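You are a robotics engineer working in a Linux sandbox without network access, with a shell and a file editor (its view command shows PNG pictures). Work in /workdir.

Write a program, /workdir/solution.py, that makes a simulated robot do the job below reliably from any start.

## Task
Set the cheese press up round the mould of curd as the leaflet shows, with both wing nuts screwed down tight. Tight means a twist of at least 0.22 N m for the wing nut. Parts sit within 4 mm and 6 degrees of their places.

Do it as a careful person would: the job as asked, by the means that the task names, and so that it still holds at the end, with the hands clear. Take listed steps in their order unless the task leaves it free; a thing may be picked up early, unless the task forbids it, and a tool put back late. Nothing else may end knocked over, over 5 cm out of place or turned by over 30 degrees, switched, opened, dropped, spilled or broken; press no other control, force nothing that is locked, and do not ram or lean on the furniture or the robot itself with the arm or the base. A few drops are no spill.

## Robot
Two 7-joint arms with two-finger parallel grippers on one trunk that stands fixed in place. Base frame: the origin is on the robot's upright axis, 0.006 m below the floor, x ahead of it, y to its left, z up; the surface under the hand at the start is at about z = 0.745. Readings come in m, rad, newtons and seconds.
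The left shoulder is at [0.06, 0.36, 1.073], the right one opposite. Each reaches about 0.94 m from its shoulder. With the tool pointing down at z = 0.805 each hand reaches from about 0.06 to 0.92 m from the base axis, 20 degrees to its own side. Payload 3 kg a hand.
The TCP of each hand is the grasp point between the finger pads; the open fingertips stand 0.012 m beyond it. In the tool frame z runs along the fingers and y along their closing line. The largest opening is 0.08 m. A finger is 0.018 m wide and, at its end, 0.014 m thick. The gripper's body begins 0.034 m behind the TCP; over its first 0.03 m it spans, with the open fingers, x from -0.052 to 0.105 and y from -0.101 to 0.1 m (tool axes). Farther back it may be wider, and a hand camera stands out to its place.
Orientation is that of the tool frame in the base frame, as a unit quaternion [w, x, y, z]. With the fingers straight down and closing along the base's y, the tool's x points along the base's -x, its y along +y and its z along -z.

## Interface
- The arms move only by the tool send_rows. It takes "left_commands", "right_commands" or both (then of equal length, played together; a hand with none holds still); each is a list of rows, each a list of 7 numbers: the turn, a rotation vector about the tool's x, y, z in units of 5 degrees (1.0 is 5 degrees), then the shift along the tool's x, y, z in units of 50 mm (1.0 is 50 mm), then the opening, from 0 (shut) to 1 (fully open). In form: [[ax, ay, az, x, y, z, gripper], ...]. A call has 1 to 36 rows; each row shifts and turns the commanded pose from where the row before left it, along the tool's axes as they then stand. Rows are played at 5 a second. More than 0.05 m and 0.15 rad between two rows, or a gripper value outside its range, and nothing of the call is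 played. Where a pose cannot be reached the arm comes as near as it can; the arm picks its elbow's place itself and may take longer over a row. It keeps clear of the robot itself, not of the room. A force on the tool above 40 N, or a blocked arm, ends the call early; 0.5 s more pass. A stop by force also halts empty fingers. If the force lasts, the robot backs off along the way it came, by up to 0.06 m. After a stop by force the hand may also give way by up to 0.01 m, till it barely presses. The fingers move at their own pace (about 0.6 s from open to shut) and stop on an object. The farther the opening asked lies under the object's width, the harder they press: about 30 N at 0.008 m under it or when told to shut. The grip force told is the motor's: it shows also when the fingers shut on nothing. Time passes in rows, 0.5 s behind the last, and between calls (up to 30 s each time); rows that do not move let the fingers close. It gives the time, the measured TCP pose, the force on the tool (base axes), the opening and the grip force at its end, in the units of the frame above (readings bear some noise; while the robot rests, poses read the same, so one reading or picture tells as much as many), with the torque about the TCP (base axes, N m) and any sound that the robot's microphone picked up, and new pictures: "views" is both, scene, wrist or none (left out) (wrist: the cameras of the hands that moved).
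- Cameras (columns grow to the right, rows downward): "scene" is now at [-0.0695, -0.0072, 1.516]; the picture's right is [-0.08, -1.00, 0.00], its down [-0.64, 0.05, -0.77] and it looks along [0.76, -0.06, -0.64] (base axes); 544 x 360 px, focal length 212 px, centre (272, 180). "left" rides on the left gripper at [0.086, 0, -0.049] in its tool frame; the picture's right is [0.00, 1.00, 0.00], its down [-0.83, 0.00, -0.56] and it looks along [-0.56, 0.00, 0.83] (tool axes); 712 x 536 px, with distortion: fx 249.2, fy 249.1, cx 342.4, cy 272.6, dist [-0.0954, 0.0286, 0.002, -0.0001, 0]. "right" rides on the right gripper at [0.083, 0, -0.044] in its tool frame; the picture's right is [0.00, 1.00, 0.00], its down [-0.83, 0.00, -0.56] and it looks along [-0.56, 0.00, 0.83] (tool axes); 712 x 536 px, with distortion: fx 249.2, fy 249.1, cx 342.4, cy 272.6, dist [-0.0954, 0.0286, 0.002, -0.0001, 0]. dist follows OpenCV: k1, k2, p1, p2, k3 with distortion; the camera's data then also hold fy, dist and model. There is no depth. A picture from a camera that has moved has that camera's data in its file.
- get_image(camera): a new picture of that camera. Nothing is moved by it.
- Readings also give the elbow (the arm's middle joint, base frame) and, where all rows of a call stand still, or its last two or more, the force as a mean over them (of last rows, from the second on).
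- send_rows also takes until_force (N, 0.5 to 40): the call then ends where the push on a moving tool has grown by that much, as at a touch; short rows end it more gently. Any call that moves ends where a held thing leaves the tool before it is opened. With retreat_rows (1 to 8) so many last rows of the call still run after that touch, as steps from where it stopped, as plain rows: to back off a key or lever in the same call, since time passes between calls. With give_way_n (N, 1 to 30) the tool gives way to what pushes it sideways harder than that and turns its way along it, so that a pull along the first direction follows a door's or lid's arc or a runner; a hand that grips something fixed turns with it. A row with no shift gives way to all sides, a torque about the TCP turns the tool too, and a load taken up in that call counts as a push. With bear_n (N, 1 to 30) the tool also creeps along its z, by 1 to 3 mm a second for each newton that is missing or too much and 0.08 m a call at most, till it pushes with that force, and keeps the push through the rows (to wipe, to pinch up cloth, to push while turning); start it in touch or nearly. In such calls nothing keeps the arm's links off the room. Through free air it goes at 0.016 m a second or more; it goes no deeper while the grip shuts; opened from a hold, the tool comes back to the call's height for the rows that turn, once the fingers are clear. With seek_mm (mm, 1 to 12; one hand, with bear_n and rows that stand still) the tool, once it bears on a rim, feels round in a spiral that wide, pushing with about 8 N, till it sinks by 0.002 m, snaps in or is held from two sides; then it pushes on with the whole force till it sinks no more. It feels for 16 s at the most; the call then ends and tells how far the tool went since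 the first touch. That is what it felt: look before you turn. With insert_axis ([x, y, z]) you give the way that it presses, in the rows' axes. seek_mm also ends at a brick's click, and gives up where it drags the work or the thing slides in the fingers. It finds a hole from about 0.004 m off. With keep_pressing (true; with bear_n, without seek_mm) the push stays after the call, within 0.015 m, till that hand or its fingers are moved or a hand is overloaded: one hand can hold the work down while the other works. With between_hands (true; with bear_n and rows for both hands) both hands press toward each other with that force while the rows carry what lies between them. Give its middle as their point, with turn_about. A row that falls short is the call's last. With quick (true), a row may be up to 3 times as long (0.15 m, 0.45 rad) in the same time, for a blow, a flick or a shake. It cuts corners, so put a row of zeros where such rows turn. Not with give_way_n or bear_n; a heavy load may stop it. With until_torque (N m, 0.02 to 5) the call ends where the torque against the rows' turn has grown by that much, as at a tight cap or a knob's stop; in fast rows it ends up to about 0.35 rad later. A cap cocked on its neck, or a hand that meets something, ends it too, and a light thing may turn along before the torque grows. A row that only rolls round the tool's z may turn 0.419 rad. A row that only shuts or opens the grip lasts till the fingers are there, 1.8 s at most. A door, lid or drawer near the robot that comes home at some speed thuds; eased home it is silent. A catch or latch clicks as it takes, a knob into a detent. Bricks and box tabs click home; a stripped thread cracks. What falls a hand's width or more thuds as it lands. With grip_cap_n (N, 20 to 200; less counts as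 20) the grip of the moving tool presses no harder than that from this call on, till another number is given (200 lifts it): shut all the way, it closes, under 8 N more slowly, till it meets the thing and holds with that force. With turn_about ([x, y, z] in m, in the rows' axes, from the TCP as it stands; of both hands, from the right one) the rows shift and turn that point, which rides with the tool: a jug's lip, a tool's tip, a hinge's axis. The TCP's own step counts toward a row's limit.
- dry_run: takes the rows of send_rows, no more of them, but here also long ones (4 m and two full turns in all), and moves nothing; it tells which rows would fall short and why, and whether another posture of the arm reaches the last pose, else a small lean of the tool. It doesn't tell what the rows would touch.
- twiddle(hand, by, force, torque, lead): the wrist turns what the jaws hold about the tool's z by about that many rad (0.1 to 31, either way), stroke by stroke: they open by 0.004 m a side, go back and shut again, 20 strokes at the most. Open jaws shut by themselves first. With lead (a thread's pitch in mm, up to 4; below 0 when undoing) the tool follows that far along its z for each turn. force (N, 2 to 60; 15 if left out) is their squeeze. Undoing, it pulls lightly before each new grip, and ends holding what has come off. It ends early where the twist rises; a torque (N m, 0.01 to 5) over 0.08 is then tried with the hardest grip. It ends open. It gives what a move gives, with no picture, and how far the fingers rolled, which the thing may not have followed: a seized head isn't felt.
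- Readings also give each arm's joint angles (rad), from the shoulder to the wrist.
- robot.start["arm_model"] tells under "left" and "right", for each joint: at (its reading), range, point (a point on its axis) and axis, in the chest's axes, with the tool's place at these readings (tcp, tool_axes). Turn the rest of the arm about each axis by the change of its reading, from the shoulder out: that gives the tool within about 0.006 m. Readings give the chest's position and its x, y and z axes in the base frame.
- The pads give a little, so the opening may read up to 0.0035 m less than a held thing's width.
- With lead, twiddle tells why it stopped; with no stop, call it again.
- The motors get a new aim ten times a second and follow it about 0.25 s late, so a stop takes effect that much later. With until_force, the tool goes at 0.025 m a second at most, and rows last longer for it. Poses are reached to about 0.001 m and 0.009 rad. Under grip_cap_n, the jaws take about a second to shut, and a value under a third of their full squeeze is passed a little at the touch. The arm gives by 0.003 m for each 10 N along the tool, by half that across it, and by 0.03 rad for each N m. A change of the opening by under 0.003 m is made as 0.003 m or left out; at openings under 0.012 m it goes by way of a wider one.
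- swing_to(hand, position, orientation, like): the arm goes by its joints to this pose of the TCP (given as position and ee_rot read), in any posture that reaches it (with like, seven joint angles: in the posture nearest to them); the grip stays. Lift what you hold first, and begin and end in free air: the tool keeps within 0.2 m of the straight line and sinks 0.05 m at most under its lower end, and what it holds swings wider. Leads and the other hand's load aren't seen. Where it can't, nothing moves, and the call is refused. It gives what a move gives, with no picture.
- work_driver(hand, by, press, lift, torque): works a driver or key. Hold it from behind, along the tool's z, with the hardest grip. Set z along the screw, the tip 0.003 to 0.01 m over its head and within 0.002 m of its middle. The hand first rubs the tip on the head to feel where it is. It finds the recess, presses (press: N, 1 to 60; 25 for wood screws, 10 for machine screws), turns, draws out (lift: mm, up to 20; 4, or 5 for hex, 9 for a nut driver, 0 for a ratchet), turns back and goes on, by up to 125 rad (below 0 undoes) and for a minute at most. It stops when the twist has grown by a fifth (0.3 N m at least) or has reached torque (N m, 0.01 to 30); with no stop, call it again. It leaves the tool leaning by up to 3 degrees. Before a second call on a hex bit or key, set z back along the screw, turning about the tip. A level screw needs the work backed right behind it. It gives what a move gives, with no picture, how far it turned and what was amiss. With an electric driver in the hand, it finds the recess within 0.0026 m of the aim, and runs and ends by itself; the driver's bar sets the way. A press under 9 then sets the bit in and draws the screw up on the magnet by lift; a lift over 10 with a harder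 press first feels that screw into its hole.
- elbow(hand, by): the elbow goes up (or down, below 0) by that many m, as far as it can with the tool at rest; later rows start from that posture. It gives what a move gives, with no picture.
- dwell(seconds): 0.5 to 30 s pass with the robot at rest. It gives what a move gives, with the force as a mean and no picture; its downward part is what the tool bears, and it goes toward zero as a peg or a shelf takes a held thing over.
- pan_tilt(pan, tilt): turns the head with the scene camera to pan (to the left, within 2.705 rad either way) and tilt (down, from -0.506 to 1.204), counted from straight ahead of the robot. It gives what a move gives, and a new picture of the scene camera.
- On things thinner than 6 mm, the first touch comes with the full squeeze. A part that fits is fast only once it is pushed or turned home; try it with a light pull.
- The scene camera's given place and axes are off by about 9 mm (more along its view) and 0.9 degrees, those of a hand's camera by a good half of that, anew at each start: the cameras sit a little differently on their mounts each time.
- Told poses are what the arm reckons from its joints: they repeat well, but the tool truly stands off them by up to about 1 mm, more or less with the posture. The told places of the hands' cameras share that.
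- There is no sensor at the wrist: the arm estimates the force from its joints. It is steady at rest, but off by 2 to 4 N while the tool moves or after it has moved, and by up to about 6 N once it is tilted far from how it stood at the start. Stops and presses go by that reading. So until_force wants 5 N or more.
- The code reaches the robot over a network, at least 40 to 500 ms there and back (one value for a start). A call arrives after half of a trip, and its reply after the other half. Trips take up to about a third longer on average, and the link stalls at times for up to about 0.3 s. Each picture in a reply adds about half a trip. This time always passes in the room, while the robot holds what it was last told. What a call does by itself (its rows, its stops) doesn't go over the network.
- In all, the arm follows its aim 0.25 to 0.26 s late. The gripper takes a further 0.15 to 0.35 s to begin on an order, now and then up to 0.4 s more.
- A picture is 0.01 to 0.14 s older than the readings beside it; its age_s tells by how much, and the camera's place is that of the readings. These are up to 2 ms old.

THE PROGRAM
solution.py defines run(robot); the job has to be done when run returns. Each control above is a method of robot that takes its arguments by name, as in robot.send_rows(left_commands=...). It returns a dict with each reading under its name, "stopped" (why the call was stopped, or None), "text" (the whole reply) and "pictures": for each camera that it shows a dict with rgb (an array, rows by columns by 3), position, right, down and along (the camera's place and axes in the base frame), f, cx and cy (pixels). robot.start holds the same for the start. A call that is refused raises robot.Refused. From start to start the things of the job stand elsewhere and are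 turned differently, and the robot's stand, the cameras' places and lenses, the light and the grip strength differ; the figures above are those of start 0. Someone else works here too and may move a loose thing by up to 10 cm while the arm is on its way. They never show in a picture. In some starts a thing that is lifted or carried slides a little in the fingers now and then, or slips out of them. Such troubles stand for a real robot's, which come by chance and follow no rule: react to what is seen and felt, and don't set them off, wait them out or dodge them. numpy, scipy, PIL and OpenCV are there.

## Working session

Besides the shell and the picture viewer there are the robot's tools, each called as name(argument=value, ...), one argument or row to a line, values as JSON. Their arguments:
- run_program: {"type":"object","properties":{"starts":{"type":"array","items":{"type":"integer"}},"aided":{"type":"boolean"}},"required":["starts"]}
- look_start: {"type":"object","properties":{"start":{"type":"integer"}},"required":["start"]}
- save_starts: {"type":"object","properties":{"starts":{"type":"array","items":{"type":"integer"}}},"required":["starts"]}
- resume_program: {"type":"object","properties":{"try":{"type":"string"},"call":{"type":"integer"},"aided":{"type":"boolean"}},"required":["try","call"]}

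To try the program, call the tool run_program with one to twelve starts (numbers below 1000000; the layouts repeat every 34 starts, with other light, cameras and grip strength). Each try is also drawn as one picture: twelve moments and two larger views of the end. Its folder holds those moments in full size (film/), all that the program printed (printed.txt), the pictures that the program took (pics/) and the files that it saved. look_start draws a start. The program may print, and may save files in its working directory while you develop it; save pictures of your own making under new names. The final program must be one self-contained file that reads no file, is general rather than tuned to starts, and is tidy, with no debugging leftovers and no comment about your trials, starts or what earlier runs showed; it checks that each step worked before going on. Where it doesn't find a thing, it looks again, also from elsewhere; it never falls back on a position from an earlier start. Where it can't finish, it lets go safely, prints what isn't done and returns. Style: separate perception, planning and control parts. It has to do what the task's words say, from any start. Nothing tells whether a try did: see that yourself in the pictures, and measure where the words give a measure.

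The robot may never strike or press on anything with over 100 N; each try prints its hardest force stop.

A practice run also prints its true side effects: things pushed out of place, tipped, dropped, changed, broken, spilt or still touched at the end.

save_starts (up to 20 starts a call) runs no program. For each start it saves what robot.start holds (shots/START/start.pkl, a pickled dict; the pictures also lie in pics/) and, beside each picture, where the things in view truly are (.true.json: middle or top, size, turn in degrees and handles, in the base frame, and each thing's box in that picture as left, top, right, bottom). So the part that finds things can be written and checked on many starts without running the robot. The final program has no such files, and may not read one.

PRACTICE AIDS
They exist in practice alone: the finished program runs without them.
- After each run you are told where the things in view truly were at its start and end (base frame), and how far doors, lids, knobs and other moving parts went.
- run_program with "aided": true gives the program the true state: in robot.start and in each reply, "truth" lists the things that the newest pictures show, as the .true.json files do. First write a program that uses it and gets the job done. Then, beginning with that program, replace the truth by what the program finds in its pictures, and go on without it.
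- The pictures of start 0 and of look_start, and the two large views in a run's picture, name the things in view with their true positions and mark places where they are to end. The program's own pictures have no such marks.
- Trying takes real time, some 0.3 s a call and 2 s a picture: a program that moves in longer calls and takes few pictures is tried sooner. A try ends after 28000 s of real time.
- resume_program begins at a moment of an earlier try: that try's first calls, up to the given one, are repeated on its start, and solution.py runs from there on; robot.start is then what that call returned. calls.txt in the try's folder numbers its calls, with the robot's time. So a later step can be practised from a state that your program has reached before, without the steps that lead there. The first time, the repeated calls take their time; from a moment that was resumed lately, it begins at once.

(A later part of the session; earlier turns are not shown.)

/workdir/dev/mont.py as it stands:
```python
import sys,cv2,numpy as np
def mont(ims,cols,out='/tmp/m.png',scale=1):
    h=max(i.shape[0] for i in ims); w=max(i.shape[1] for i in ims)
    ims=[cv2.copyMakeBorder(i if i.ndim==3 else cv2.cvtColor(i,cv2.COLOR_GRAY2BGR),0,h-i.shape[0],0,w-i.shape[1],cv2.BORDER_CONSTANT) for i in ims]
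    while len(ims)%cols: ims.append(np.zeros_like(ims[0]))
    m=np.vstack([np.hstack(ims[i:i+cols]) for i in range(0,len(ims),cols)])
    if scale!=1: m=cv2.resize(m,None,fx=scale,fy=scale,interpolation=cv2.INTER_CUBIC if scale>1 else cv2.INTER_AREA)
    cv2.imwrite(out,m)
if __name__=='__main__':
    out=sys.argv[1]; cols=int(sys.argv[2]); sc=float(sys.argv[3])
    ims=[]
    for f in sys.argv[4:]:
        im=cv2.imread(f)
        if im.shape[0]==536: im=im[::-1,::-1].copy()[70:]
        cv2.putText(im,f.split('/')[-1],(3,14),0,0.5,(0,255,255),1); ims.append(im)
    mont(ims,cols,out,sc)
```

```bash
cd /workdir; ls -la --time-style=full-iso runs/027_start343 runs/027_start350 runs/027_start359; du -sh runs/027_*; ls -d --time-style=full-iso -l runs/027_* | cut -c30-; ls runs/026_start0 | head -20
```

```text
runs/027_start343:
total 148
drwxr-xr-x   4 agent agent   4096 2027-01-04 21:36:35.966816141 +0000 .
drwxr-xr-x 112 agent agent   4096 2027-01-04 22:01:29.314870722 +0000 ..
drwxr-xr-x   2 agent agent  20480 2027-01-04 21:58:05.533671805 +0000 .link
drwxr-xr-x   2 agent agent  12288 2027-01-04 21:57:35.716200492 +0000 pics
-rw-r--r--   1 agent agent      0 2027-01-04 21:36:35.944367111 +0000 printed.txt
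-rw-r--r--   1 agent agent 106130 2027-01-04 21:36:35.641045599 +0000 solution.py

runs/027_start350:
total 144
drwxr-xr-x   4 agent agent   4096 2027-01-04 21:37:15.038817569 +0000 .
drwxr-xr-x 112 agent agent   4096 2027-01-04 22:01:29.314870722 +0000 ..
drwxr-xr-x   2 agent agent  20480 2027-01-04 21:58:04.818077848 +0000 .link
drwxr-xr-x   2 agent agent  12288 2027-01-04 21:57:45.409822165 +0000 pics
-rw-r--r--   1 agent agent      0 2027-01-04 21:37:14.930817565 +0000 printed.txt
-rw-r--r--   1 agent agent 106130 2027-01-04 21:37:14.574073398 +0000 solution.py

runs/027_start359:
total 148
drwxr-xr-x   4 agent agent   4096 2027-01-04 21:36:54.886816833 +0000 .
drwxr-xr-x 112 agent agent   4096 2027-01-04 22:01:29.314870722 +0000 ..
drwxr-xr-x   2 agent agent  20480 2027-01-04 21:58:11.569423925 +0000 .link
drwxr-xr-x   2 agent agent  12288 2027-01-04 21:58:11.486598010 +0000 pics
-rw-r--r--   1 agent agent      0 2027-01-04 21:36:54.856739653 +0000 printed.txt
-rw-r--r--   1 agent agent 106130 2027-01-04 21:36:54.568696201 +0000 solution.py
63M	runs/027_start343
52M	runs/027_start344
57M	runs/027_start345
69M	runs/027_start350
68M	runs/027_start351
60M	runs/027_start353
57M	runs/027_start354
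51M	runs/027_start355
46M	runs/027_start356
63M	runs/027_start357
55M	runs/027_start358
53M	runs/027_start359
 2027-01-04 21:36:35.966816141 +0000 runs/027_start343
 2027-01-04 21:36:35.518816125 +0000 runs/027_start344
 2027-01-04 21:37:16.198817612 +0000 runs/027_start345
 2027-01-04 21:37:15.038817569 +0000 runs/027_start350
 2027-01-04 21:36:35.602816128 +0000 runs/027_start351
 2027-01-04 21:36:52.726816754 +0000 runs/027_start353
 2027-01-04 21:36:35.830816136 +0000 runs/027_start354
 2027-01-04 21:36:55.002816837 +0000 runs/027_start355
 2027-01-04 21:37:13.858817526 +0000 runs/027_start356
 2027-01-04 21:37:13.422817510 +0000 runs/027_start357
 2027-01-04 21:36:54.422816816 +0000 runs/027_start358
 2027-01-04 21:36:54.886816833 +0000 runs/027_start359
calls.txt
film
film.png
log.pkl
log.txt
pics
printed.txt
solution.py
states.pkl
```

run_program(
  starts=[377,378,379,384,385,387,388,389,390,391,392,393],
)

```text
start 377: the program ran to its end; ended at 1475 s after 633 calls; force stops 0; side effects: none; picture: runs/029_start377/film.png
truly, at the start (base frame, m): cheese press base middle [0.713, -0.025, 0.864], turned -94.0 degrees; whey tray middle [0.621, 0.195, 0.753], turned -91.0 degrees; cheese mould middle [0.795, 0.181, 0.781], turned -91.0 degrees; follower disc middle [0.821, 0.3, 0.757], turned -94.0 degrees; pusher block middle [0.645, 0.303, 0.771], turned -55.0 degrees; pressure bar middle [0.84, -0.059, 0.75], turned -100.0 degrees; gauge pin middle [0.68, -0.372, 0.79], turned -103.0 degrees; press spring middle [0.712, -0.236, 0.769], turned -103.0 degrees; press spring middle [0.696, -0.304, 0.769], turned -103.0 degrees; top bar middle [0.851, -0.341, 0.749], turned -100.0 degrees; steel washer middle [0.644, -0.22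, 0.76], turned -103.0 degrees; steel washer middle [0.628, -0.288, 0.76], turned -103.0 degrees; wing nut middle [0.58, -0.205, 0.76], turned -103.0 degrees; wing nut middle [0.565, -0.273, 0.76], turned -103.0 degrees; fittings board middle [0.634, -0.284, 0.758], turned -103.0 degrees
truly, at the end (base frame, m): cheese press base middle [0.714, -0.027, 0.864], turned -96.0 degrees; whey tray middle [0.715, -0.028, 0.783], turned -96.0 degrees; cheese mould middle [0.714, -0.028, 0.815], turned -84.0 degrees; follower disc middle [0.714, -0.028, 0.841], turned -115.0 degrees; pusher block middle [0.714, -0.028, 0.865], turned -61.0 degrees; pressure bar middle [0.713, -0.028, 0.904], turned 84.0 degrees; gauge pin middle [0.714, -0.027, 0.954], turned -78.0 degrees; press spring middle [0.706, -0.116, 0.933], turned -94.0 degrees; press spring middle [0.723, 0.059, 0.933], turned -4.0 degrees; top bar middle [0.715, -0.027, 0.961], turned -96.0 degrees; steel washer middle [0.706, -0.115, 0.97], turned -94.0 degrees; steel washer middle [0.722, 0.06, 0.97], turned -110.0 degrees; wing nut middle [0.705, -0.115, 0.983], turned -177.0 degrees; wing nut middle [0.723, 0.06, 0.982], turned 131.0 degrees; fittings board middle [0.634, -0.284, 0.758], turned -103.0 degrees
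The press is set up, and both wing nuts are tight.

start 378: the program ran to its end; ended at 1440 s after 617 calls; force stops 0; side effects: none; picture: runs/029_start378/film.png
truly, at the start (base frame, m): cheese press base middle [0.672, 0.032, 0.866], turned -87.0 degrees; whey tray middle [0.645, 0.25, 0.756], turned -85.0 degrees; cheese mould middle [0.798, 0.256, 0.784], turned -108.0 degrees; follower disc middle [0.827, 0.38, 0.759], turned -86.0 degrees; pusher block middle [0.713, 0.387, 0.773], turned -86.0 degrees; pressure bar middle [0.833, 0.072, 0.752], turned -97.0 degrees; gauge pin middle [0.743, -0.359, 0.792], turned -97.0 degrees; press spring middle [0.759, -0.22, 0.771], turned -97.0 degrees; press spring middle [0.751, -0.29, 0.771], turned -97.0 degrees; top bar middle [0.861, -0.189, 0.751], turned -72.0 degrees; steel washer middle [0.69, -0.212, 0.763], turned -97.0 degrees; steel washer middle [0.682, -0.282, 0.763], turned -97.0 degrees; wing nut middle [0.625, -0.204, 0.762], turned -97.0 degrees; wing nut middle [0.617, -0.274, 0.762], turned -97.0 degrees; fittings board middle [0.687, -0.277, 0.76], turned -97.0 degrees
truly, at the end (base frame, m): cheese press base middle [0.672, 0.032, 0.866], turned -86.0 degrees; whey tray middle [0.671, 0.033, 0.786], turned -111.0 degrees; cheese mould middle [0.671, 0.033, 0.818], turned -56.0 degrees; follower disc middle [0.671, 0.034, 0.843], turned -93.0 degrees; pusher block middle [0.672, 0.034, 0.867], turned -82.0 degrees; pressure bar middle [0.672, 0.033, 0.906], turned -87.0 degrees; gauge pin middle [0.672, 0.032, 0.956], turned -63.0 degrees; press spring middle [0.677, -0.054, 0.935], turned -78.0 degrees; press spring middle [0.666, 0.121, 0.936], turned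 -3.0 degrees; top bar middle [0.672, 0.032, 0.963], turned -87.0 degrees; steel washer middle [0.678, -0.055, 0.972], turned -78.0 degrees; steel washer middle [0.667, 0.121, 0.973], turned -99.0 degrees; wing nut middle [0.678, -0.056, 0.985], turned -90.0 degrees; wing nut middle [0.666, 0.12, 0.986], turned -86.0 degrees; fittings board middle [0.687, -0.277, 0.76], turned -97.0 degrees
Looking again: the whey tray is not where it was expected.
The press is set up, and both wing nuts are tight.

start 379: the program ran to its end; ended at 1425 s after 576 calls; force stops 0; side effects: none; picture: runs/029_start379/film.png
truly, at the start (base frame, m): cheese press base middle [0.688, -0.016, 0.857], turned -85.0 degrees; whey tray middle [0.665, 0.208, 0.746], turned -100.0 degrees; cheese mould middle [0.878, 0.162, 0.774], turned -76.0 degrees; follower disc middle [0.713, 0.382, 0.75], turned -89.0 degrees; pusher block middle [0.623, 0.377, 0.764], turned -67.0 degrees; pressure bar middle [0.857, -0.056, 0.743], turned -87.0 degrees; gauge pin middle [0.743, -0.383, 0.783], turned -98.0 degrees; press spring middle [0.762, -0.244, 0.762], turned -98.0 degrees; press spring middle [0.753, -0.313, 0.762], turned -98.0 degrees; top bar middle [0.857, -0.317, 0.742], turned -94.0 degrees; steel washer middle [0.693, -0.235, 0.753], turned -98.0 degrees; steel washer middle [0.683, -0.304, 0.753], turned -98.0 degrees; wing nut middle [0.628, -0.226, 0.753], turned -98.0 degrees; wing nut middle [0.619, -0.295, 0.753], turned -98.0 degrees; fittings board middle [0.689, -0.3, 0.751], turned -98.0 degrees
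truly, at the end (base frame, m): cheese press base middle [0.689, -0.017, 0.857], turned -86.0 degrees; whey tray middle [0.688, -0.017, 0.777], turned -124.0 degrees; cheese mould middle [0.687, -0.016, 0.809], turned -27.0 degrees; follower disc middle [0.688, -0.015, 0.834], turned -115.0 degrees; pusher block middle [0.687, -0.015, 0.858], turned -63.0 degrees; pressure bar middle [0.689, -0.016, 0.897], turned -86.0 degrees; gauge pin middle [0.69, -0.017, 0.947], turned -65.0 degrees; press spring middle [0.696, -0.104, 0.926], turned -93.0 degrees; press spring middle [0.683, 0.07, 0.926], turned -54.0 degrees; top bar middle [0.69, -0.017, 0.954], turned -86.0 degrees; steel washer middle [0.695, -0.105, 0.963], turned -94.0 degrees; steel washer middle [0.683, 0.071, 0.964], turned -100.0 degrees; wing nut middle [0.696, -0.105, 0.975], turned 20.0 degrees; wing nut middle [0.682, 0.071, 0.976], turned -86.0 degrees; fittings board middle [0.689, -0.3, 0.751], turned -98.0 degrees
The press is set up, and both wing nuts are tight.

start 384: the program ran to its end; ended at 1490 s after 628 calls; force stops 0; side effects: none; picture: runs/029_start384/film.png
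truly, at the start (base frame, m): cheese press base middle [0.713, 0.066, 0.872], turned -79.0 degrees; whey tray middle [0.597, 0.29, 0.761], turned -96.0 degrees; cheese mould middle [0.753, 0.287, 0.789], turned -81.0 degrees; follower disc middle [0.773, 0.421, 0.765], turned -64.0 degrees; pusher block middle [0.673, 0.473, 0.779], turned -51.0 degrees; pressure bar middle [0.876, 0.051, 0.758], turned -85.0 degrees; gauge pin middle [0.797, -0.291, 0.798], turned -84.0 degrees; press spring middle [0.782, -0.152, 0.777], turned -84.0 degrees; press spring middle [0.79, -0.222, 0.777], turned -84.0 degrees; top bar middle [0.892, -0.232, 0.757], turned -92.0 degrees; steel washer middle [0.713, -0.16, 0.768], turned -84.0 degrees; steel washer middle [0.72, -0.229, 0.768], turned -84.0 degrees; wing nut middle [0.648, -0.167, 0.768], turned -84.0 degrees; wing nut middle [0.655, -0.236, 0.768], turned -84.0 degrees; fittings board middle [0.724, -0.224, 0.766], turned -84.0 degrees
truly, at the end (base frame, m): cheese press base middle [0.712, 0.066, 0.872], turned -79.0 degrees; whey tray middle [0.711, 0.066, 0.792], turned -145.0 degrees; cheese mould middle [0.711, 0.066, 0.823], turned -86.0 degrees; follower disc middle [0.711, 0.066, 0.849], turned -54.0 degrees; pusher block middle [0.712, 0.065, 0.873], turned -56.0 degrees; pressure bar middle [0.711, 0.066, 0.912], turned -79.0 degrees; gauge pin middle [0.711, 0.067, 0.962], turned -57.0 degrees; press spring middle [0.728, -0.02, 0.941], turned -62.0 degrees; press spring middle [0.693, 0.152, 0.94], turned 63.0 degrees; top bar middle [0.711, 0.067, 0.969], turned -79.0 degrees; steel washer middle [0.722, -0.036, 0.978], turned -106.0 degrees; steel washer middle [0.695, 0.153, 0.978], turned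 24.0 degrees; wing nut middle [0.728, -0.021, 0.991], turned -97.0 degrees; wing nut middle [0.695, 0.152, 0.99], turned 90.0 degrees; fittings board middle [0.724, -0.224, 0.766], turned -84.0 degrees
The press is set up, and both wing nuts are tight.

start 385: the program ran to its end; ended at 1391 s after 583 calls; force stops 0; side effects: none; picture: runs/029_start385/film.png
truly, at the start (base frame, m): cheese press base middle [0.673, -0.038, 0.868], turned -73.0 degrees; whey tray middle [0.671, 0.216, 0.757], turned -94.0 degrees; cheese mould middle [0.861, 0.223, 0.785], turned -111.0 degrees; follower disc middle [0.772, 0.375, 0.761], turned -86.0 degrees; pusher block middle [0.593, 0.363, 0.775], turned -68.0 degrees; pressure bar middle [0.86, 0.012, 0.754], turned -98.0 degrees; gauge pin middle [0.717, -0.4, 0.794], turned -99.0 degrees; press spring middle [0.739, -0.262, 0.773], turned -99.0 degrees; press spring middle [0.728, -0.331, 0.773], turned -99.0 degrees; top bar middle [0.908, -0.245, 0.753], turned -95.0 degrees; steel washer middle [0.67, -0.251, 0.765], turned -99.0 degrees; steel washer middle [0.659, -0.32, 0.765], turned -99.0 degrees; wing nut middle [0.605, -0.241, 0.764], turned -99.0 degrees; wing nut middle [0.594, -0.31, 0.764], turned -99.0 degrees; fittings board middle [0.664, -0.316, 0.762], turned -99.0 degrees
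truly, at the end (base frame, m): cheese press base middle [0.672, -0.038, 0.868], turned -73.0 degrees; whey tray middle [0.672, -0.038, 0.788], turned -109.0 degrees; cheese mould middle [0.671, -0.038, 0.82], turned -108.0 degrees; follower disc middle [0.672, -0.037, 0.845], turned -144.0 degrees; pusher block middle [0.672, -0.037, 0.869], turned -141.0 degrees; pressure bar middle [0.672, -0.038, 0.908], turned -73.0 degrees; gauge pin middle [0.673, -0.038, 0.958], turned -67.0 degrees; press spring middle [0.699, -0.121, 0.937], turned -98.0 degrees; press spring middle [0.646, 0.048, 0.937], turned -66.0 degrees; top bar middle [0.673, -0.038, 0.965], turned -73.0 degrees; steel washer middle [0.698, -0.122, 0.974], turned -97.0 degrees; steel washer middle [0.647, 0.047, 0.975], turned -103.0 degrees; wing nut middle [0.698, -0.122, 0.986], turned 8.0 degrees; wing nut middle [0.647, 0.046, 0.987], turned -73.0 degrees; fittings board middle [0.664, -0.316, 0.762], turned -99.0 degrees
The press is set up, and both wing nuts are tight.

start 387: the program ran to its end; ended at 1382 s after 573 calls; force stops 0; side effects: none; picture: runs/029_start387/film.png
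truly, at the start (base frame, m): cheese press base middle [0.686, -0.006, 0.867], turned -73.0 degrees; whey tray middle [0.641, 0.228, 0.756], turned -65.0 degrees; cheese mould middle [0.8, 0.22, 0.784], turned -95.0 degrees; follower disc middle [0.814, 0.369, 0.76], turned -120.0 degrees; pusher block middle [0.692, 0.425, 0.774], turned -94.0 degrees; pressure bar middle [0.862, 0.03, 0.753], turned -100.0 degrees; gauge pin middle [0.756, -0.375, 0.793], turned -85.0 degrees; press spring middle [0.744, -0.236, 0.772], turned -85.0 degrees; press spring middle [0.75, -0.305, 0.772], turned -85.0 degrees; top bar middle [0.844, -0.251, 0.752], turned -84.0 degrees; steel washer middle [0.675, -0.242, 0.763], turned -85.0 degrees; steel washer middle [0.681, -0.311, 0.763], turned -85.0 degrees; wing nut middle [0.61, -0.247, 0.763], turned -85.0 degrees; wing nut middle [0.616, -0.317, 0.763], turned -85.0 degrees; fittings board middle [0.685, -0.306, 0.761], turned -85.0 degrees
truly, at the end (base frame, m): cheese press base middle [0.686, -0.006, 0.867], turned -73.0 degrees; whey tray middle [0.685, -0.007, 0.787], turned -79.0 degrees; cheese mould middle [0.685, -0.007, 0.818], turned -49.0 degrees; follower disc middle [0.685, -0.007, 0.844], turned -119.0 degrees; pusher block middle [0.685, -0.007, 0.868], turned -168.0 degrees; pressure bar middle [0.686, -0.007, 0.907], turned -73.0 degrees; gauge pin middle [0.686, -0.007, 0.957], turned -51.0 degrees; press spring middle [0.712, -0.091, 0.935], turned -71.0 degrees; press spring middle [0.661, 0.078, 0.936], turned -68.0 degrees; top bar middle [0.687, -0.006, 0.963], turned -73.0 degrees; steel washer middle [0.712, -0.09, 0.972], turned -82.0 degrees; steel washer middle [0.66, 0.078, 0.973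], turned -15.0 degrees; wing nut middle [0.712, -0.09, 0.985], turned -36.0 degrees; wing nut middle [0.66, 0.078, 0.986], turned -73.0 degrees; fittings board middle [0.685, -0.306, 0.761], turned -85.0 degrees
The press is set up, and both wing nuts are tight.

start 388: the program ran to its end; ended at 1394 s after 569 calls; force stops 0; side effects: none; picture: runs/029_start388/film.png
truly, at the start (base frame, m): cheese press base middle [0.663, 0.079, 0.859], turned -103.0 degrees; whey tray middle [0.576, 0.289, 0.748], turned -85.0 degrees; cheese mould middle [0.736, 0.301, 0.776], turned -79.0 degrees; follower disc middle [0.783, 0.481, 0.752], turned -111.0 degrees; pusher block middle [0.646, 0.426, 0.766], turned -94.0 degrees; pressure bar middle [0.841, 0.127, 0.745], turned -85.0 degrees; gauge pin middle [0.793, -0.287, 0.785], turned -75.0 degrees; press spring middle [0.757, -0.151, 0.764], turned -75.0 degrees; press spring middle [0.775, -0.219, 0.764], turned -75.0 degrees; top bar middle [0.858, -0.156, 0.744], turned -84.0 degrees; steel washer middle [0.69, -0.169, 0.755], turned -75.0 degrees; steel washer middle [0.708, -0.237, 0.755], turned -75.0 degrees; wing nut middle [0.627, -0.186, 0.755], turned -75.0 degrees; wing nut middle [0.645, -0.254, 0.755], turned -75.0 degrees; fittings board middle [0.711, -0.231, 0.753], turned -75.0 degrees
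truly, at the end (base frame, m): cheese press base middle [0.664, 0.078, 0.859], turned -103.0 degrees; whey tray middle [0.664, 0.079, 0.779], turned -127.0 degrees; cheese mould middle [0.664, 0.08, 0.81], turned -107.0 degrees; follower disc middle [0.663, 0.08, 0.836], turned -154.0 degrees; pusher block middle [0.663, 0.08, 0.86], turned -109.0 degrees; pressure bar middle [0.664, 0.079, 0.899], turned -103.0 degrees; gauge pin middle [0.664, 0.079, 0.949], turned -43.0 degrees; press spring middle [0.643, -0.006, 0.927], turned -58.0 degrees; press spring middle [0.684, 0.166, 0.928], turned 17.0 degrees; top bar middle [0.664, 0.079, 0.956], turned -103.0 degrees; steel washer middle [0.644, -0.007, 0.965], turned -58.0 degrees; steel washer middle [0.684, 0.164, 0.966], turned 16.0 degrees; wing nut middle [0.644, -0.007, 0.977], turned 3.0 degrees; wing nut middle [0.684, 0.164, 0.978], turned -134.0 degrees; fittings board middle [0.711, -0.231, 0.753], turned -75.0 degrees
The press is set up, and both wing nuts are tight.

start 389: the program ran to its end; ended at 1543 s after 632 calls; force stops 0; side effects: none; picture: runs/029_start389/film.png
truly, at the start (base frame, m): cheese press base middle [0.679, 0.043, 0.853], turned -90.0 degrees; whey tray middle [0.589, 0.26, 0.742], turned -77.0 degrees; cheese mould middle [0.755, 0.289, 0.77], turned -48.0 degrees; follower disc middle [0.789, 0.436, 0.746], turned -85.0 degrees; pusher block middle [0.574, 0.436, 0.76], turned -95.0 degrees; pressure bar middle [0.834, 0.052, 0.739], turned -76.0 degrees; gauge pin middle [0.778, -0.317, 0.779], turned -90.0 degrees; press spring middle [0.778, -0.177, 0.758], turned -90.0 degrees; press spring middle [0.778, -0.247, 0.758], turned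 -90.0 degrees; top bar middle [0.871, -0.189, 0.738], turned -78.0 degrees; steel washer middle [0.708, -0.177, 0.75], turned -90.0 degrees; steel washer middle [0.708, -0.247, 0.75], turned -90.0 degrees; wing nut middle [0.643, -0.177, 0.749], turned -90.0 degrees; wing nut middle [0.643, -0.247, 0.749], turned -90.0 degrees; fittings board middle [0.713, -0.242, 0.747], turned -90.0 degrees
truly, at the end (base frame, m): cheese press base middle [0.668, 0.044, 0.853], turned -98.0 degrees; whey tray middle [0.667, 0.044, 0.773], turned -100.0 degrees; cheese mould middle [0.668, 0.045, 0.805], turned -70.0 degrees; follower disc middle [0.667, 0.046, 0.83], turned -104.0 degrees; pusher block middle [0.668, 0.047, 0.854], turned -118.0 degrees; pressure bar middle [0.668, 0.044, 0.893], turned -98.0 degrees; gauge pin middle [0.667, 0.043, 0.943], turned -53.0 degrees; press spring middle [0.656, -0.045, 0.921], turned -83.0 degrees; press spring middle [0.679, 0.131, 0.923], turned 11.0 degrees; top bar middle [0.668, 0.043, 0.95], turned 83.0 degrees; steel washer middle [0.656, -0.044, 0.959], turned -84.0 degrees; steel washer middle [0.68, 0.13, 0.96], turned -25.0 degrees; wing nut middle [0.656, -0.044, 0.971], turned -143.0 degrees; wing nut middle [0.679, 0.131, 0.973], turned -122.0 degrees; fittings board middle [0.713, -0.242, 0.747], turned -90.0 degrees
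Looking again: the follower disc is not where it was expected.
The press is set up, and both wing nuts are tight.

start 390: the program ran to its end; ended at 1401 s after 571 calls; force stops 0; side effects: none; picture: runs/029_start390/film.png
truly, at the start (base frame, m): cheese press base middle [0.697, 0.076, 0.87], turned -65.0 degrees; whey tray middle [0.628, 0.292, 0.759], turned -82.0 degrees; cheese mould middle [0.797, 0.333, 0.787], turned -84.0 degrees; follower disc middle [0.76, 0.465, 0.763], turned -80.0 degrees; pusher block middle [0.657, 0.415, 0.777], turned -65.0 degrees; pressure bar middle [0.855, 0.071, 0.756], turned -88.0 degrees; gauge pin middle [0.818, -0.316, 0.796], turned -84.0 degrees; press spring middle [0.803, -0.177, 0.775], turned -84.0 degrees; press spring middle [0.811, -0.246, 0.775], turned -84.0 degrees; top bar middle [0.877, -0.174, 0.755], turned -84.0 degrees; steel washer middle [0.734, -0.184, 0.766], turned -84.0 degrees; steel washer middle [0.741, -0.254, 0.766], turned -84.0 degrees; wing nut middle [0.669, -0.191, 0.766], turned -84.0 degrees; wing nut middle [0.676, -0.261, 0.766], turned -84.0 degrees; fittings board middle [0.745, -0.248, 0.764], turned -84.0 degrees
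truly, at the end (base frame, m): cheese press base middle [0.698, 0.077, 0.87], turned -66.0 degrees; whey tray middle [0.697, 0.078, 0.79], turned -88.0 degrees; cheese mould middle [0.698, 0.078, 0.822], turned -59.0 degrees; follower disc middle [0.697, 0.078, 0.847], turned -161.0 degrees; pusher block middle [0.698, 0.078, 0.871], turned -132.0 degrees; pressure bar middle [0.698, 0.078, 0.91], turned -66.0 degrees; gauge pin middle [0.697, 0.077, 0.96], turned -45.0 degrees; press spring middle [0.733, -0.004, 0.939], turned -74.0 degrees; press spring middle [0.663, 0.158, 0.939], turned 31.0 degrees; top bar middle [0.697, 0.078, 0.967], turned -66.0 degrees; steel washer middle [0.733, -0.003, 0.976], turned -68.0 degrees; steel washer middle [0.662, 0.158, 0.977], turned -31.0 degrees; wing nut middle [0.733, -0.003, 0.988], turned 78.0 degrees; wing nut middle [0.662, 0.158, 0.989], turned -66.0 degrees; fittings board middle [0.745, -0.248, 0.764], turned -84.0 degrees
The press is set up, and both wing nuts are tight.

start 391: the program ran to its end; ended at 2927 s after 1188 calls; force stops 1, the hardest at 63 N; side effects: none; picture: runs/029_start391/film.png
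truly, at the start (base frame, m): cheese press base middle [0.673, -0.056, 0.863], turned -104.0 degrees; whey tray middle [0.647, 0.163, 0.752], turned -92.0 degrees; cheese mould middle [0.793, 0.132, 0.78], turned -90.0 degrees; follower disc middle [0.805, 0.298, 0.756], turned -86.0 degrees; pusher block middle [0.703, 0.273, 0.77], turned -97.0 degrees; pressure bar middle [0.832, -0.09, 0.749], turned -105.0 degrees; gauge pin middle [0.715, -0.445, 0.789], turned -91.0 degrees; press spring middle [0.718, -0.305, 0.768], turned -91.0 degrees; press spring middle [0.717, -0.375, 0.768], turned -91.0 degrees; top bar middle [0.813, -0.332, 0.748], turned -94.0 degrees; steel washer middle [0.648, -0.304, 0.759], turned -91.0 degrees; steel washer middle [0.647, -0.374, 0.759], turned -91.0 degrees; wing nut middle [0.584, -0.302, 0.759], turned -91.0 degrees; wing nut middle [0.582, -0.372, 0.759], turned -91.0 degrees; fittings board middle [0.652, -0.369, 0.757], turned -91.0 degrees
truly, at the end (base frame, m): cheese press base middle [0.674, -0.058, 0.863], turned -105.0 degrees; whey tray middle [0.674, -0.058, 0.783], turned -105.0 degrees; cheese mould middle [0.675, -0.058, 0.814], turned 162.0 degrees; follower disc middle [0.675, -0.057, 0.84], turned -131.0 degrees; pusher block middle [0.675, -0.057, 0.864], turned -100.0 degrees; pressure bar middle [0.673, -0.057, 0.903], turned -105.0 degrees; gauge pin middle [0.825, -0.073, 0.746], turned 176.0 degrees; press spring middle [0.651, -0.142, 0.932], turned -75.0 degrees; press spring middle [0.696, 0.028, 0.932], turned -60.0 degrees; top bar middle [0.674, -0.058, 0.96], turned -105.0 degrees; steel washer middle [0.65, -0.143, 0.969], turned -75.0 degrees; steel washer middle [0.696, 0.027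, 0.969], turned -17.0 degrees; wing nut middle [0.651, -0.143, 0.982], turned -144.0 degrees; wing nut middle [0.697, 0.027, 0.981], turned 65.0 degrees; fittings board middle [0.652, -0.369, 0.757], turned -91.0 degrees
Looking again: the cheese mould is not where it was expected.
Looking again: the cheese mould is not where it was expected.
Looking again: the cheese mould is not where it was expected.
Looking again: the pusher block has left the fingers.
Looking again: the pusher block has left the fingers.
Looking again: the gauge pin has left the fingers.
Looking again: the gauge pin is not where it was expected.
Looking again: the right arm finds no free way.
Looking again: the gauge pin has left the fingers.
Looking again: the gauge pin is out of reach.
Looking again: the gauge pin is out of reach.
Looking again: the gauge pin is out of reach.
Looking again: the right arm was stopped in row 8 (right hand): the force on the tool passed its limit at 63 N (the readings are from after the stop); the commanded pose is now the measured one.
Looking again: the gauge pin is out of reach.
Giving up: the gauge pin is out of reach.
Not fitted: gauge pin.

start 392: the program ran to its end; ended at 1519 s after 617 calls; force stops 0; side effects: none; picture: runs/029_start392/film.png
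truly, at the start (base frame, m): cheese press base middle [0.712, -0.038, 0.858], turned -105.0 degrees; whey tray middle [0.673, 0.181, 0.747], turned -92.0 degrees; cheese mould middle [0.805, 0.183, 0.775], turned -89.0 degrees; follower disc middle [0.822, 0.327, 0.751], turned -89.0 degrees; pusher block middle [0.713, 0.289, 0.765], turned -114.0 degrees; pressure bar middle [0.882, -0.083, 0.744], turned -97.0 degrees; gauge pin middle [0.789, -0.417, 0.784], turned -84.0 degrees; press spring middle [0.775, -0.277, 0.763], turned -84.0 degrees; press spring middle [0.782, -0.347, 0.763], turned -84.0 degrees; top bar middle [0.905, -0.321, 0.743], turned -104.0 degrees; steel washer middle [0.705, -0.284, 0.754], turned -84.0 degrees; steel washer middle [0.712, -0.354, 0.754], turned -84.0 degrees; wing nut middle [0.64, -0.291, 0.754], turned -84.0 degrees; wing nut middle [0.647, -0.361, 0.754], turned -84.0 degrees; fittings board middle [0.717, -0.349, 0.752], turned -84.0 degrees
truly, at the end (base frame, m): cheese press base middle [0.711, -0.039, 0.858], turned -105.0 degrees; whey tray middle [0.71, -0.039, 0.778], turned -106.0 degrees; cheese mould middle [0.71, -0.038, 0.809], turned -118.0 degrees; follower disc middle [0.71, -0.038, 0.835], turned -135.0 degrees; pusher block middle [0.71, -0.037, 0.859], turned -129.0 degrees; pressure bar middle [0.711, -0.039, 0.898], turned 75.0 degrees; gauge pin middle [0.711, -0.039, 0.948], turned -53.0 degrees; press spring middle [0.688, -0.124, 0.926], turned -77.0 degrees; top bar middle [0.711, -0.038, 0.955], turned -105.0 degrees; steel washer middle [0.689, -0.124, 0.964], turned -55.0 degrees; steel washer middle [0.734, 0.046, 0.964], turned -16.0 degrees; wing nut middle [0.688, -0.124,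 0.976], turned 9.0 degrees; wing nut middle [0.734, 0.046, 0.977], turned -95.0 degrees; fittings board middle [0.716, -0.349, 0.752], turned -84.0 degrees
Looking again: the whey tray is not where it was expected.
The press is set up, and both wing nuts are tight.

start 393: the program ran to its end; ended at 1516 s after 581 calls; force stops 0; side effects: none; picture: runs/029_start393/film.png
truly, at the start (base frame, m): cheese press base middle [0.665, 0.001, 0.87], turned -94.0 degrees; whey tray middle [0.643, 0.206, 0.759], turned -89.0 degrees; cheese mould middle [0.787, 0.202, 0.787], turned -99.0 degrees; follower disc middle [0.72, 0.34, 0.763], turned -74.0 degrees; pusher block middle [0.579, 0.329, 0.777], turned -106.0 degrees; pressure bar middle [0.855, -0.028, 0.756], turned -122.0 degrees; gauge pin middle [0.713, -0.318, 0.796], turned -82.0 degrees; press spring middle [0.694, -0.179, 0.775], turned -82.0 degrees; press spring middle [0.704, -0.249, 0.775], turned -82.0 degrees; top bar middle [0.828, -0.277, 0.755], turned -88.0 degrees; steel washer middle [0.624, -0.189, 0.766], turned -82.0 degrees; steel washer middle [0.634, -0.258, 0.766], turned -82.0 degrees; wing nut middle [0.56, -0.198, 0.766], turned -82.0 degrees; wing nut middle [0.57, -0.268, 0.766], turned -82.0 degrees; fittings board middle [0.639, -0.253, 0.764], turned -82.0 degrees
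truly, at the end (base frame, m): cheese press base middle [0.664, 0.001, 0.87], turned -94.0 degrees; whey tray middle [0.665, 0.001, 0.789], turned -93.0 degrees; cheese mould middle [0.665, 0.002, 0.821], turned -162.0 degrees; follower disc middle [0.665, 0.002, 0.847], turned -92.0 degrees; pusher block middle [0.665, 0.002, 0.871], turned -106.0 degrees; pressure bar middle [0.665, 0.002, 0.91], turned -94.0 degrees; gauge pin middle [0.665, 0.001, 0.96], turned -56.0 degrees; press spring middle [0.659, -0.086, 0.938], turned -80.0 degrees; press spring middle [0.67, 0.088, 0.939], turned -49.0 degrees; top bar middle [0.665, 0.001, 0.967], turned -94.0 degrees; steel washer middle [0.659, -0.087, 0.976], turned -66.0 degrees; steel washer middle [0.671, 0.089, 0.976], turned -6.0 degrees; wing nut middle [0.658, -0.087, 0.988], turned 41.0 degrees; wing nut middle [0.67, 0.089, 0.989], turned -96.0 degrees; fittings board middle [0.639, -0.253, 0.764], turned -82.0 degrees
The press is set up, and both wing nuts are tight.
```

```bash
cd /workdir; ls runs/029_start384 runs/029_start384/film; ls runs/029_start384/pics | head -8; sed -n 1,6p runs/029_start384/calls.txt | cut -c1-200; cat runs/029_start384/pics/$(ls runs/029_start384/pics | grep json | sed -n 10p) | cut -c1-700; ls runs/029_start384/pics/*.png | xargs -n1 basename | sed -n 70,100p | tr '\n' ' '
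```

```text
runs/029_start384:
calls.txt
film
film.png
pics
printed.txt
solution.py

runs/029_start384/film:
00_0s.png
01_37s.png
02_102s.png
03_130s.png
04_185s.png
05_260s.png
06_361s.png
07_520s.png
08_782s.png
09_1045s.png
10_1300s.png
11_1490s.png
000_left.json
000_left.png
000_right.json
000_right.png
000_scene.json
000_scene.png
006_left.json
006_left.png
1 1.2 s send_rows
2 2.4 s send_rows
3 4.9 s send_rows
4 7.2 s send_rows
5 7.3 s get_image
6 9.2 s send_rows
{"position": [0.6694, -0.2906, 1.1188], "right": [0.3407, 0.9402, -0.0002], "down": [0.7798, -0.2826, 0.5586], "along": [0.5252, -0.1905, -0.8294], "f": 249.2, "cx": 342.4, "cy": 272.6, "fy": 249.1, "dist": [-0.0954, 0.0286, 0.002, -0.0001, 0], "model": "radial", "age_s": 0.045}
274_right.png 280_right.png 284_right.png 290_right.png 292_right.png 296_right.png 299_right.png 301_right.png 307_right.png 312_right.png 314_right.png 316_right.png 321_right.png 326_right.png 331_right.png 333_right.png 338_right.png 344_right.png 346_right.png 351_right.png 355_right.png 359_right.png 361_right.png 367_right.png 372_right.png 374_right.png 379_right.png 381_right.png 386_right.png 388_right.png 391_right.png 
```

```bash
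cd /workdir/dev; cat > sheet.py <<'E'
"sheet.py run from to [cols] [scale]: the program's pictures of a try"
import sys,glob,cv2,os
from mont import mont
r,a,b=sys.argv[1],int(sys.argv[2]),int(sys.argv[3]); cols=int(sys.argv[4]) if len(sys.argv)>4 else 6; sc=float(sys.argv[5]) if len(sys.argv)>5 else .4
F=sorted((int(os.path.basename(f).split('_')[0]),f) for f in glob.glob(f'/workdir/runs/{r}/pics/*.png')); out=[]
for n,f in F:
    if a<=n<=b:
        im=cv2.imread(f)[::-1,::-1]
        if 'crop' in sys.argv: im=im[40:340,220:520]
        im=cv2.resize(im,None,fx=sc,fy=sc,interpolation=cv2.INTER_AREA if sc<1 else cv2.INTER_CUBIC); cv2.putText(im,str(n),(3,16),0,.55,(0,255,255),2); out.append(im)
mont(out,cols)
E
python sheet.py 029_start384 300 362 6 1 crop
```

```text
(no output)
```

View /tmp/m.png

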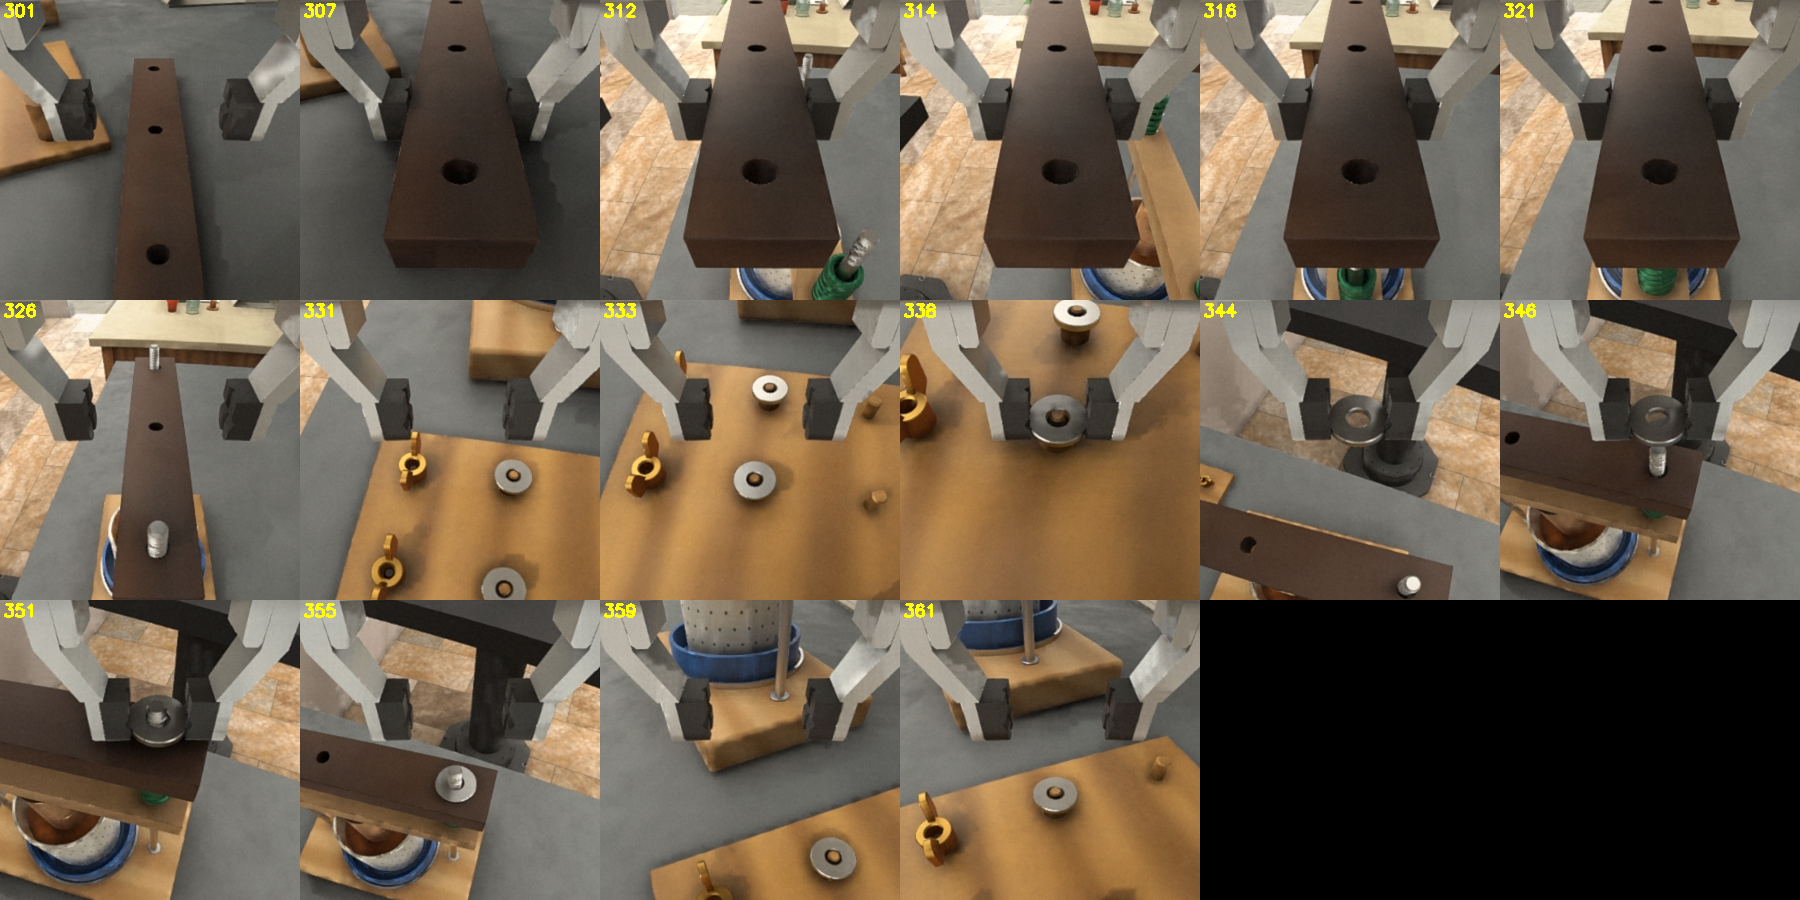

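```bash
cd /workdir; ls; ls dev; ls runs 2>/dev/null | tail -30; wc -l src/*.py; md5sum solution.py
```

```text
data
dev
pics
runs
shots
solution.py
src
start0
armchk.py
ba0.py
ba1.py
bartest.py
build.py
cal.pkl
cam.py
cams.pkl
col.py
corr0l.npy
corr0r.npy
cov.py
dims.py
droptest.py
ds.py
dsum
ed.py
elb.py
exp1.py
fall2.py
falltest.py
fing.py
holdtest.py
inject.py
jt.py
leaflets.pkl
lg
lib0.py
lint.py
mont.py
mounts.pkl
nutset.py
pintest.py
plantest.py
pv.py
rel.py
reloc.py
replay.py
resttest.py
rodtest.py
rolltest.py
rv.py
sb
sheet.py
shott.pkl
shott.py
shott2.py
slides.py
sol.py
sold.py
steadytest.py
suffix.py
swiv.pkl
swiv.py
swiv2.py
t1.py
t2.py
t3.py
t4.py
t5.py
t6.py
t7.py
tints.pkl
tints.py
tl
tmpf.py
tools_truth.py
top.py
tscene.py
vload.py
why.py
026_start33
026_start6
026_start7
026_start8
026_start9
027_start343
027_start344
027_start345
027_start350
027_start351
027_start353
027_start354
027_start355
027_start356
027_start357
027_start358
027_start359
028_start343
029_start377
029_start378
029_start379
029_start384
029_start385
029_start387
029_start388
029_start389
029_start390
029_start391
029_start392
029_start393
   351 src/a_geometry.py
   100 src/b_shapes.py
   352 src/c_vision.py
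   303 src/d_scene.py
   587 src/e_planning.py
   590 src/f_control.py
  2283 total
3f356078212a9b0d60b96a88473d8a62  solution.py
```

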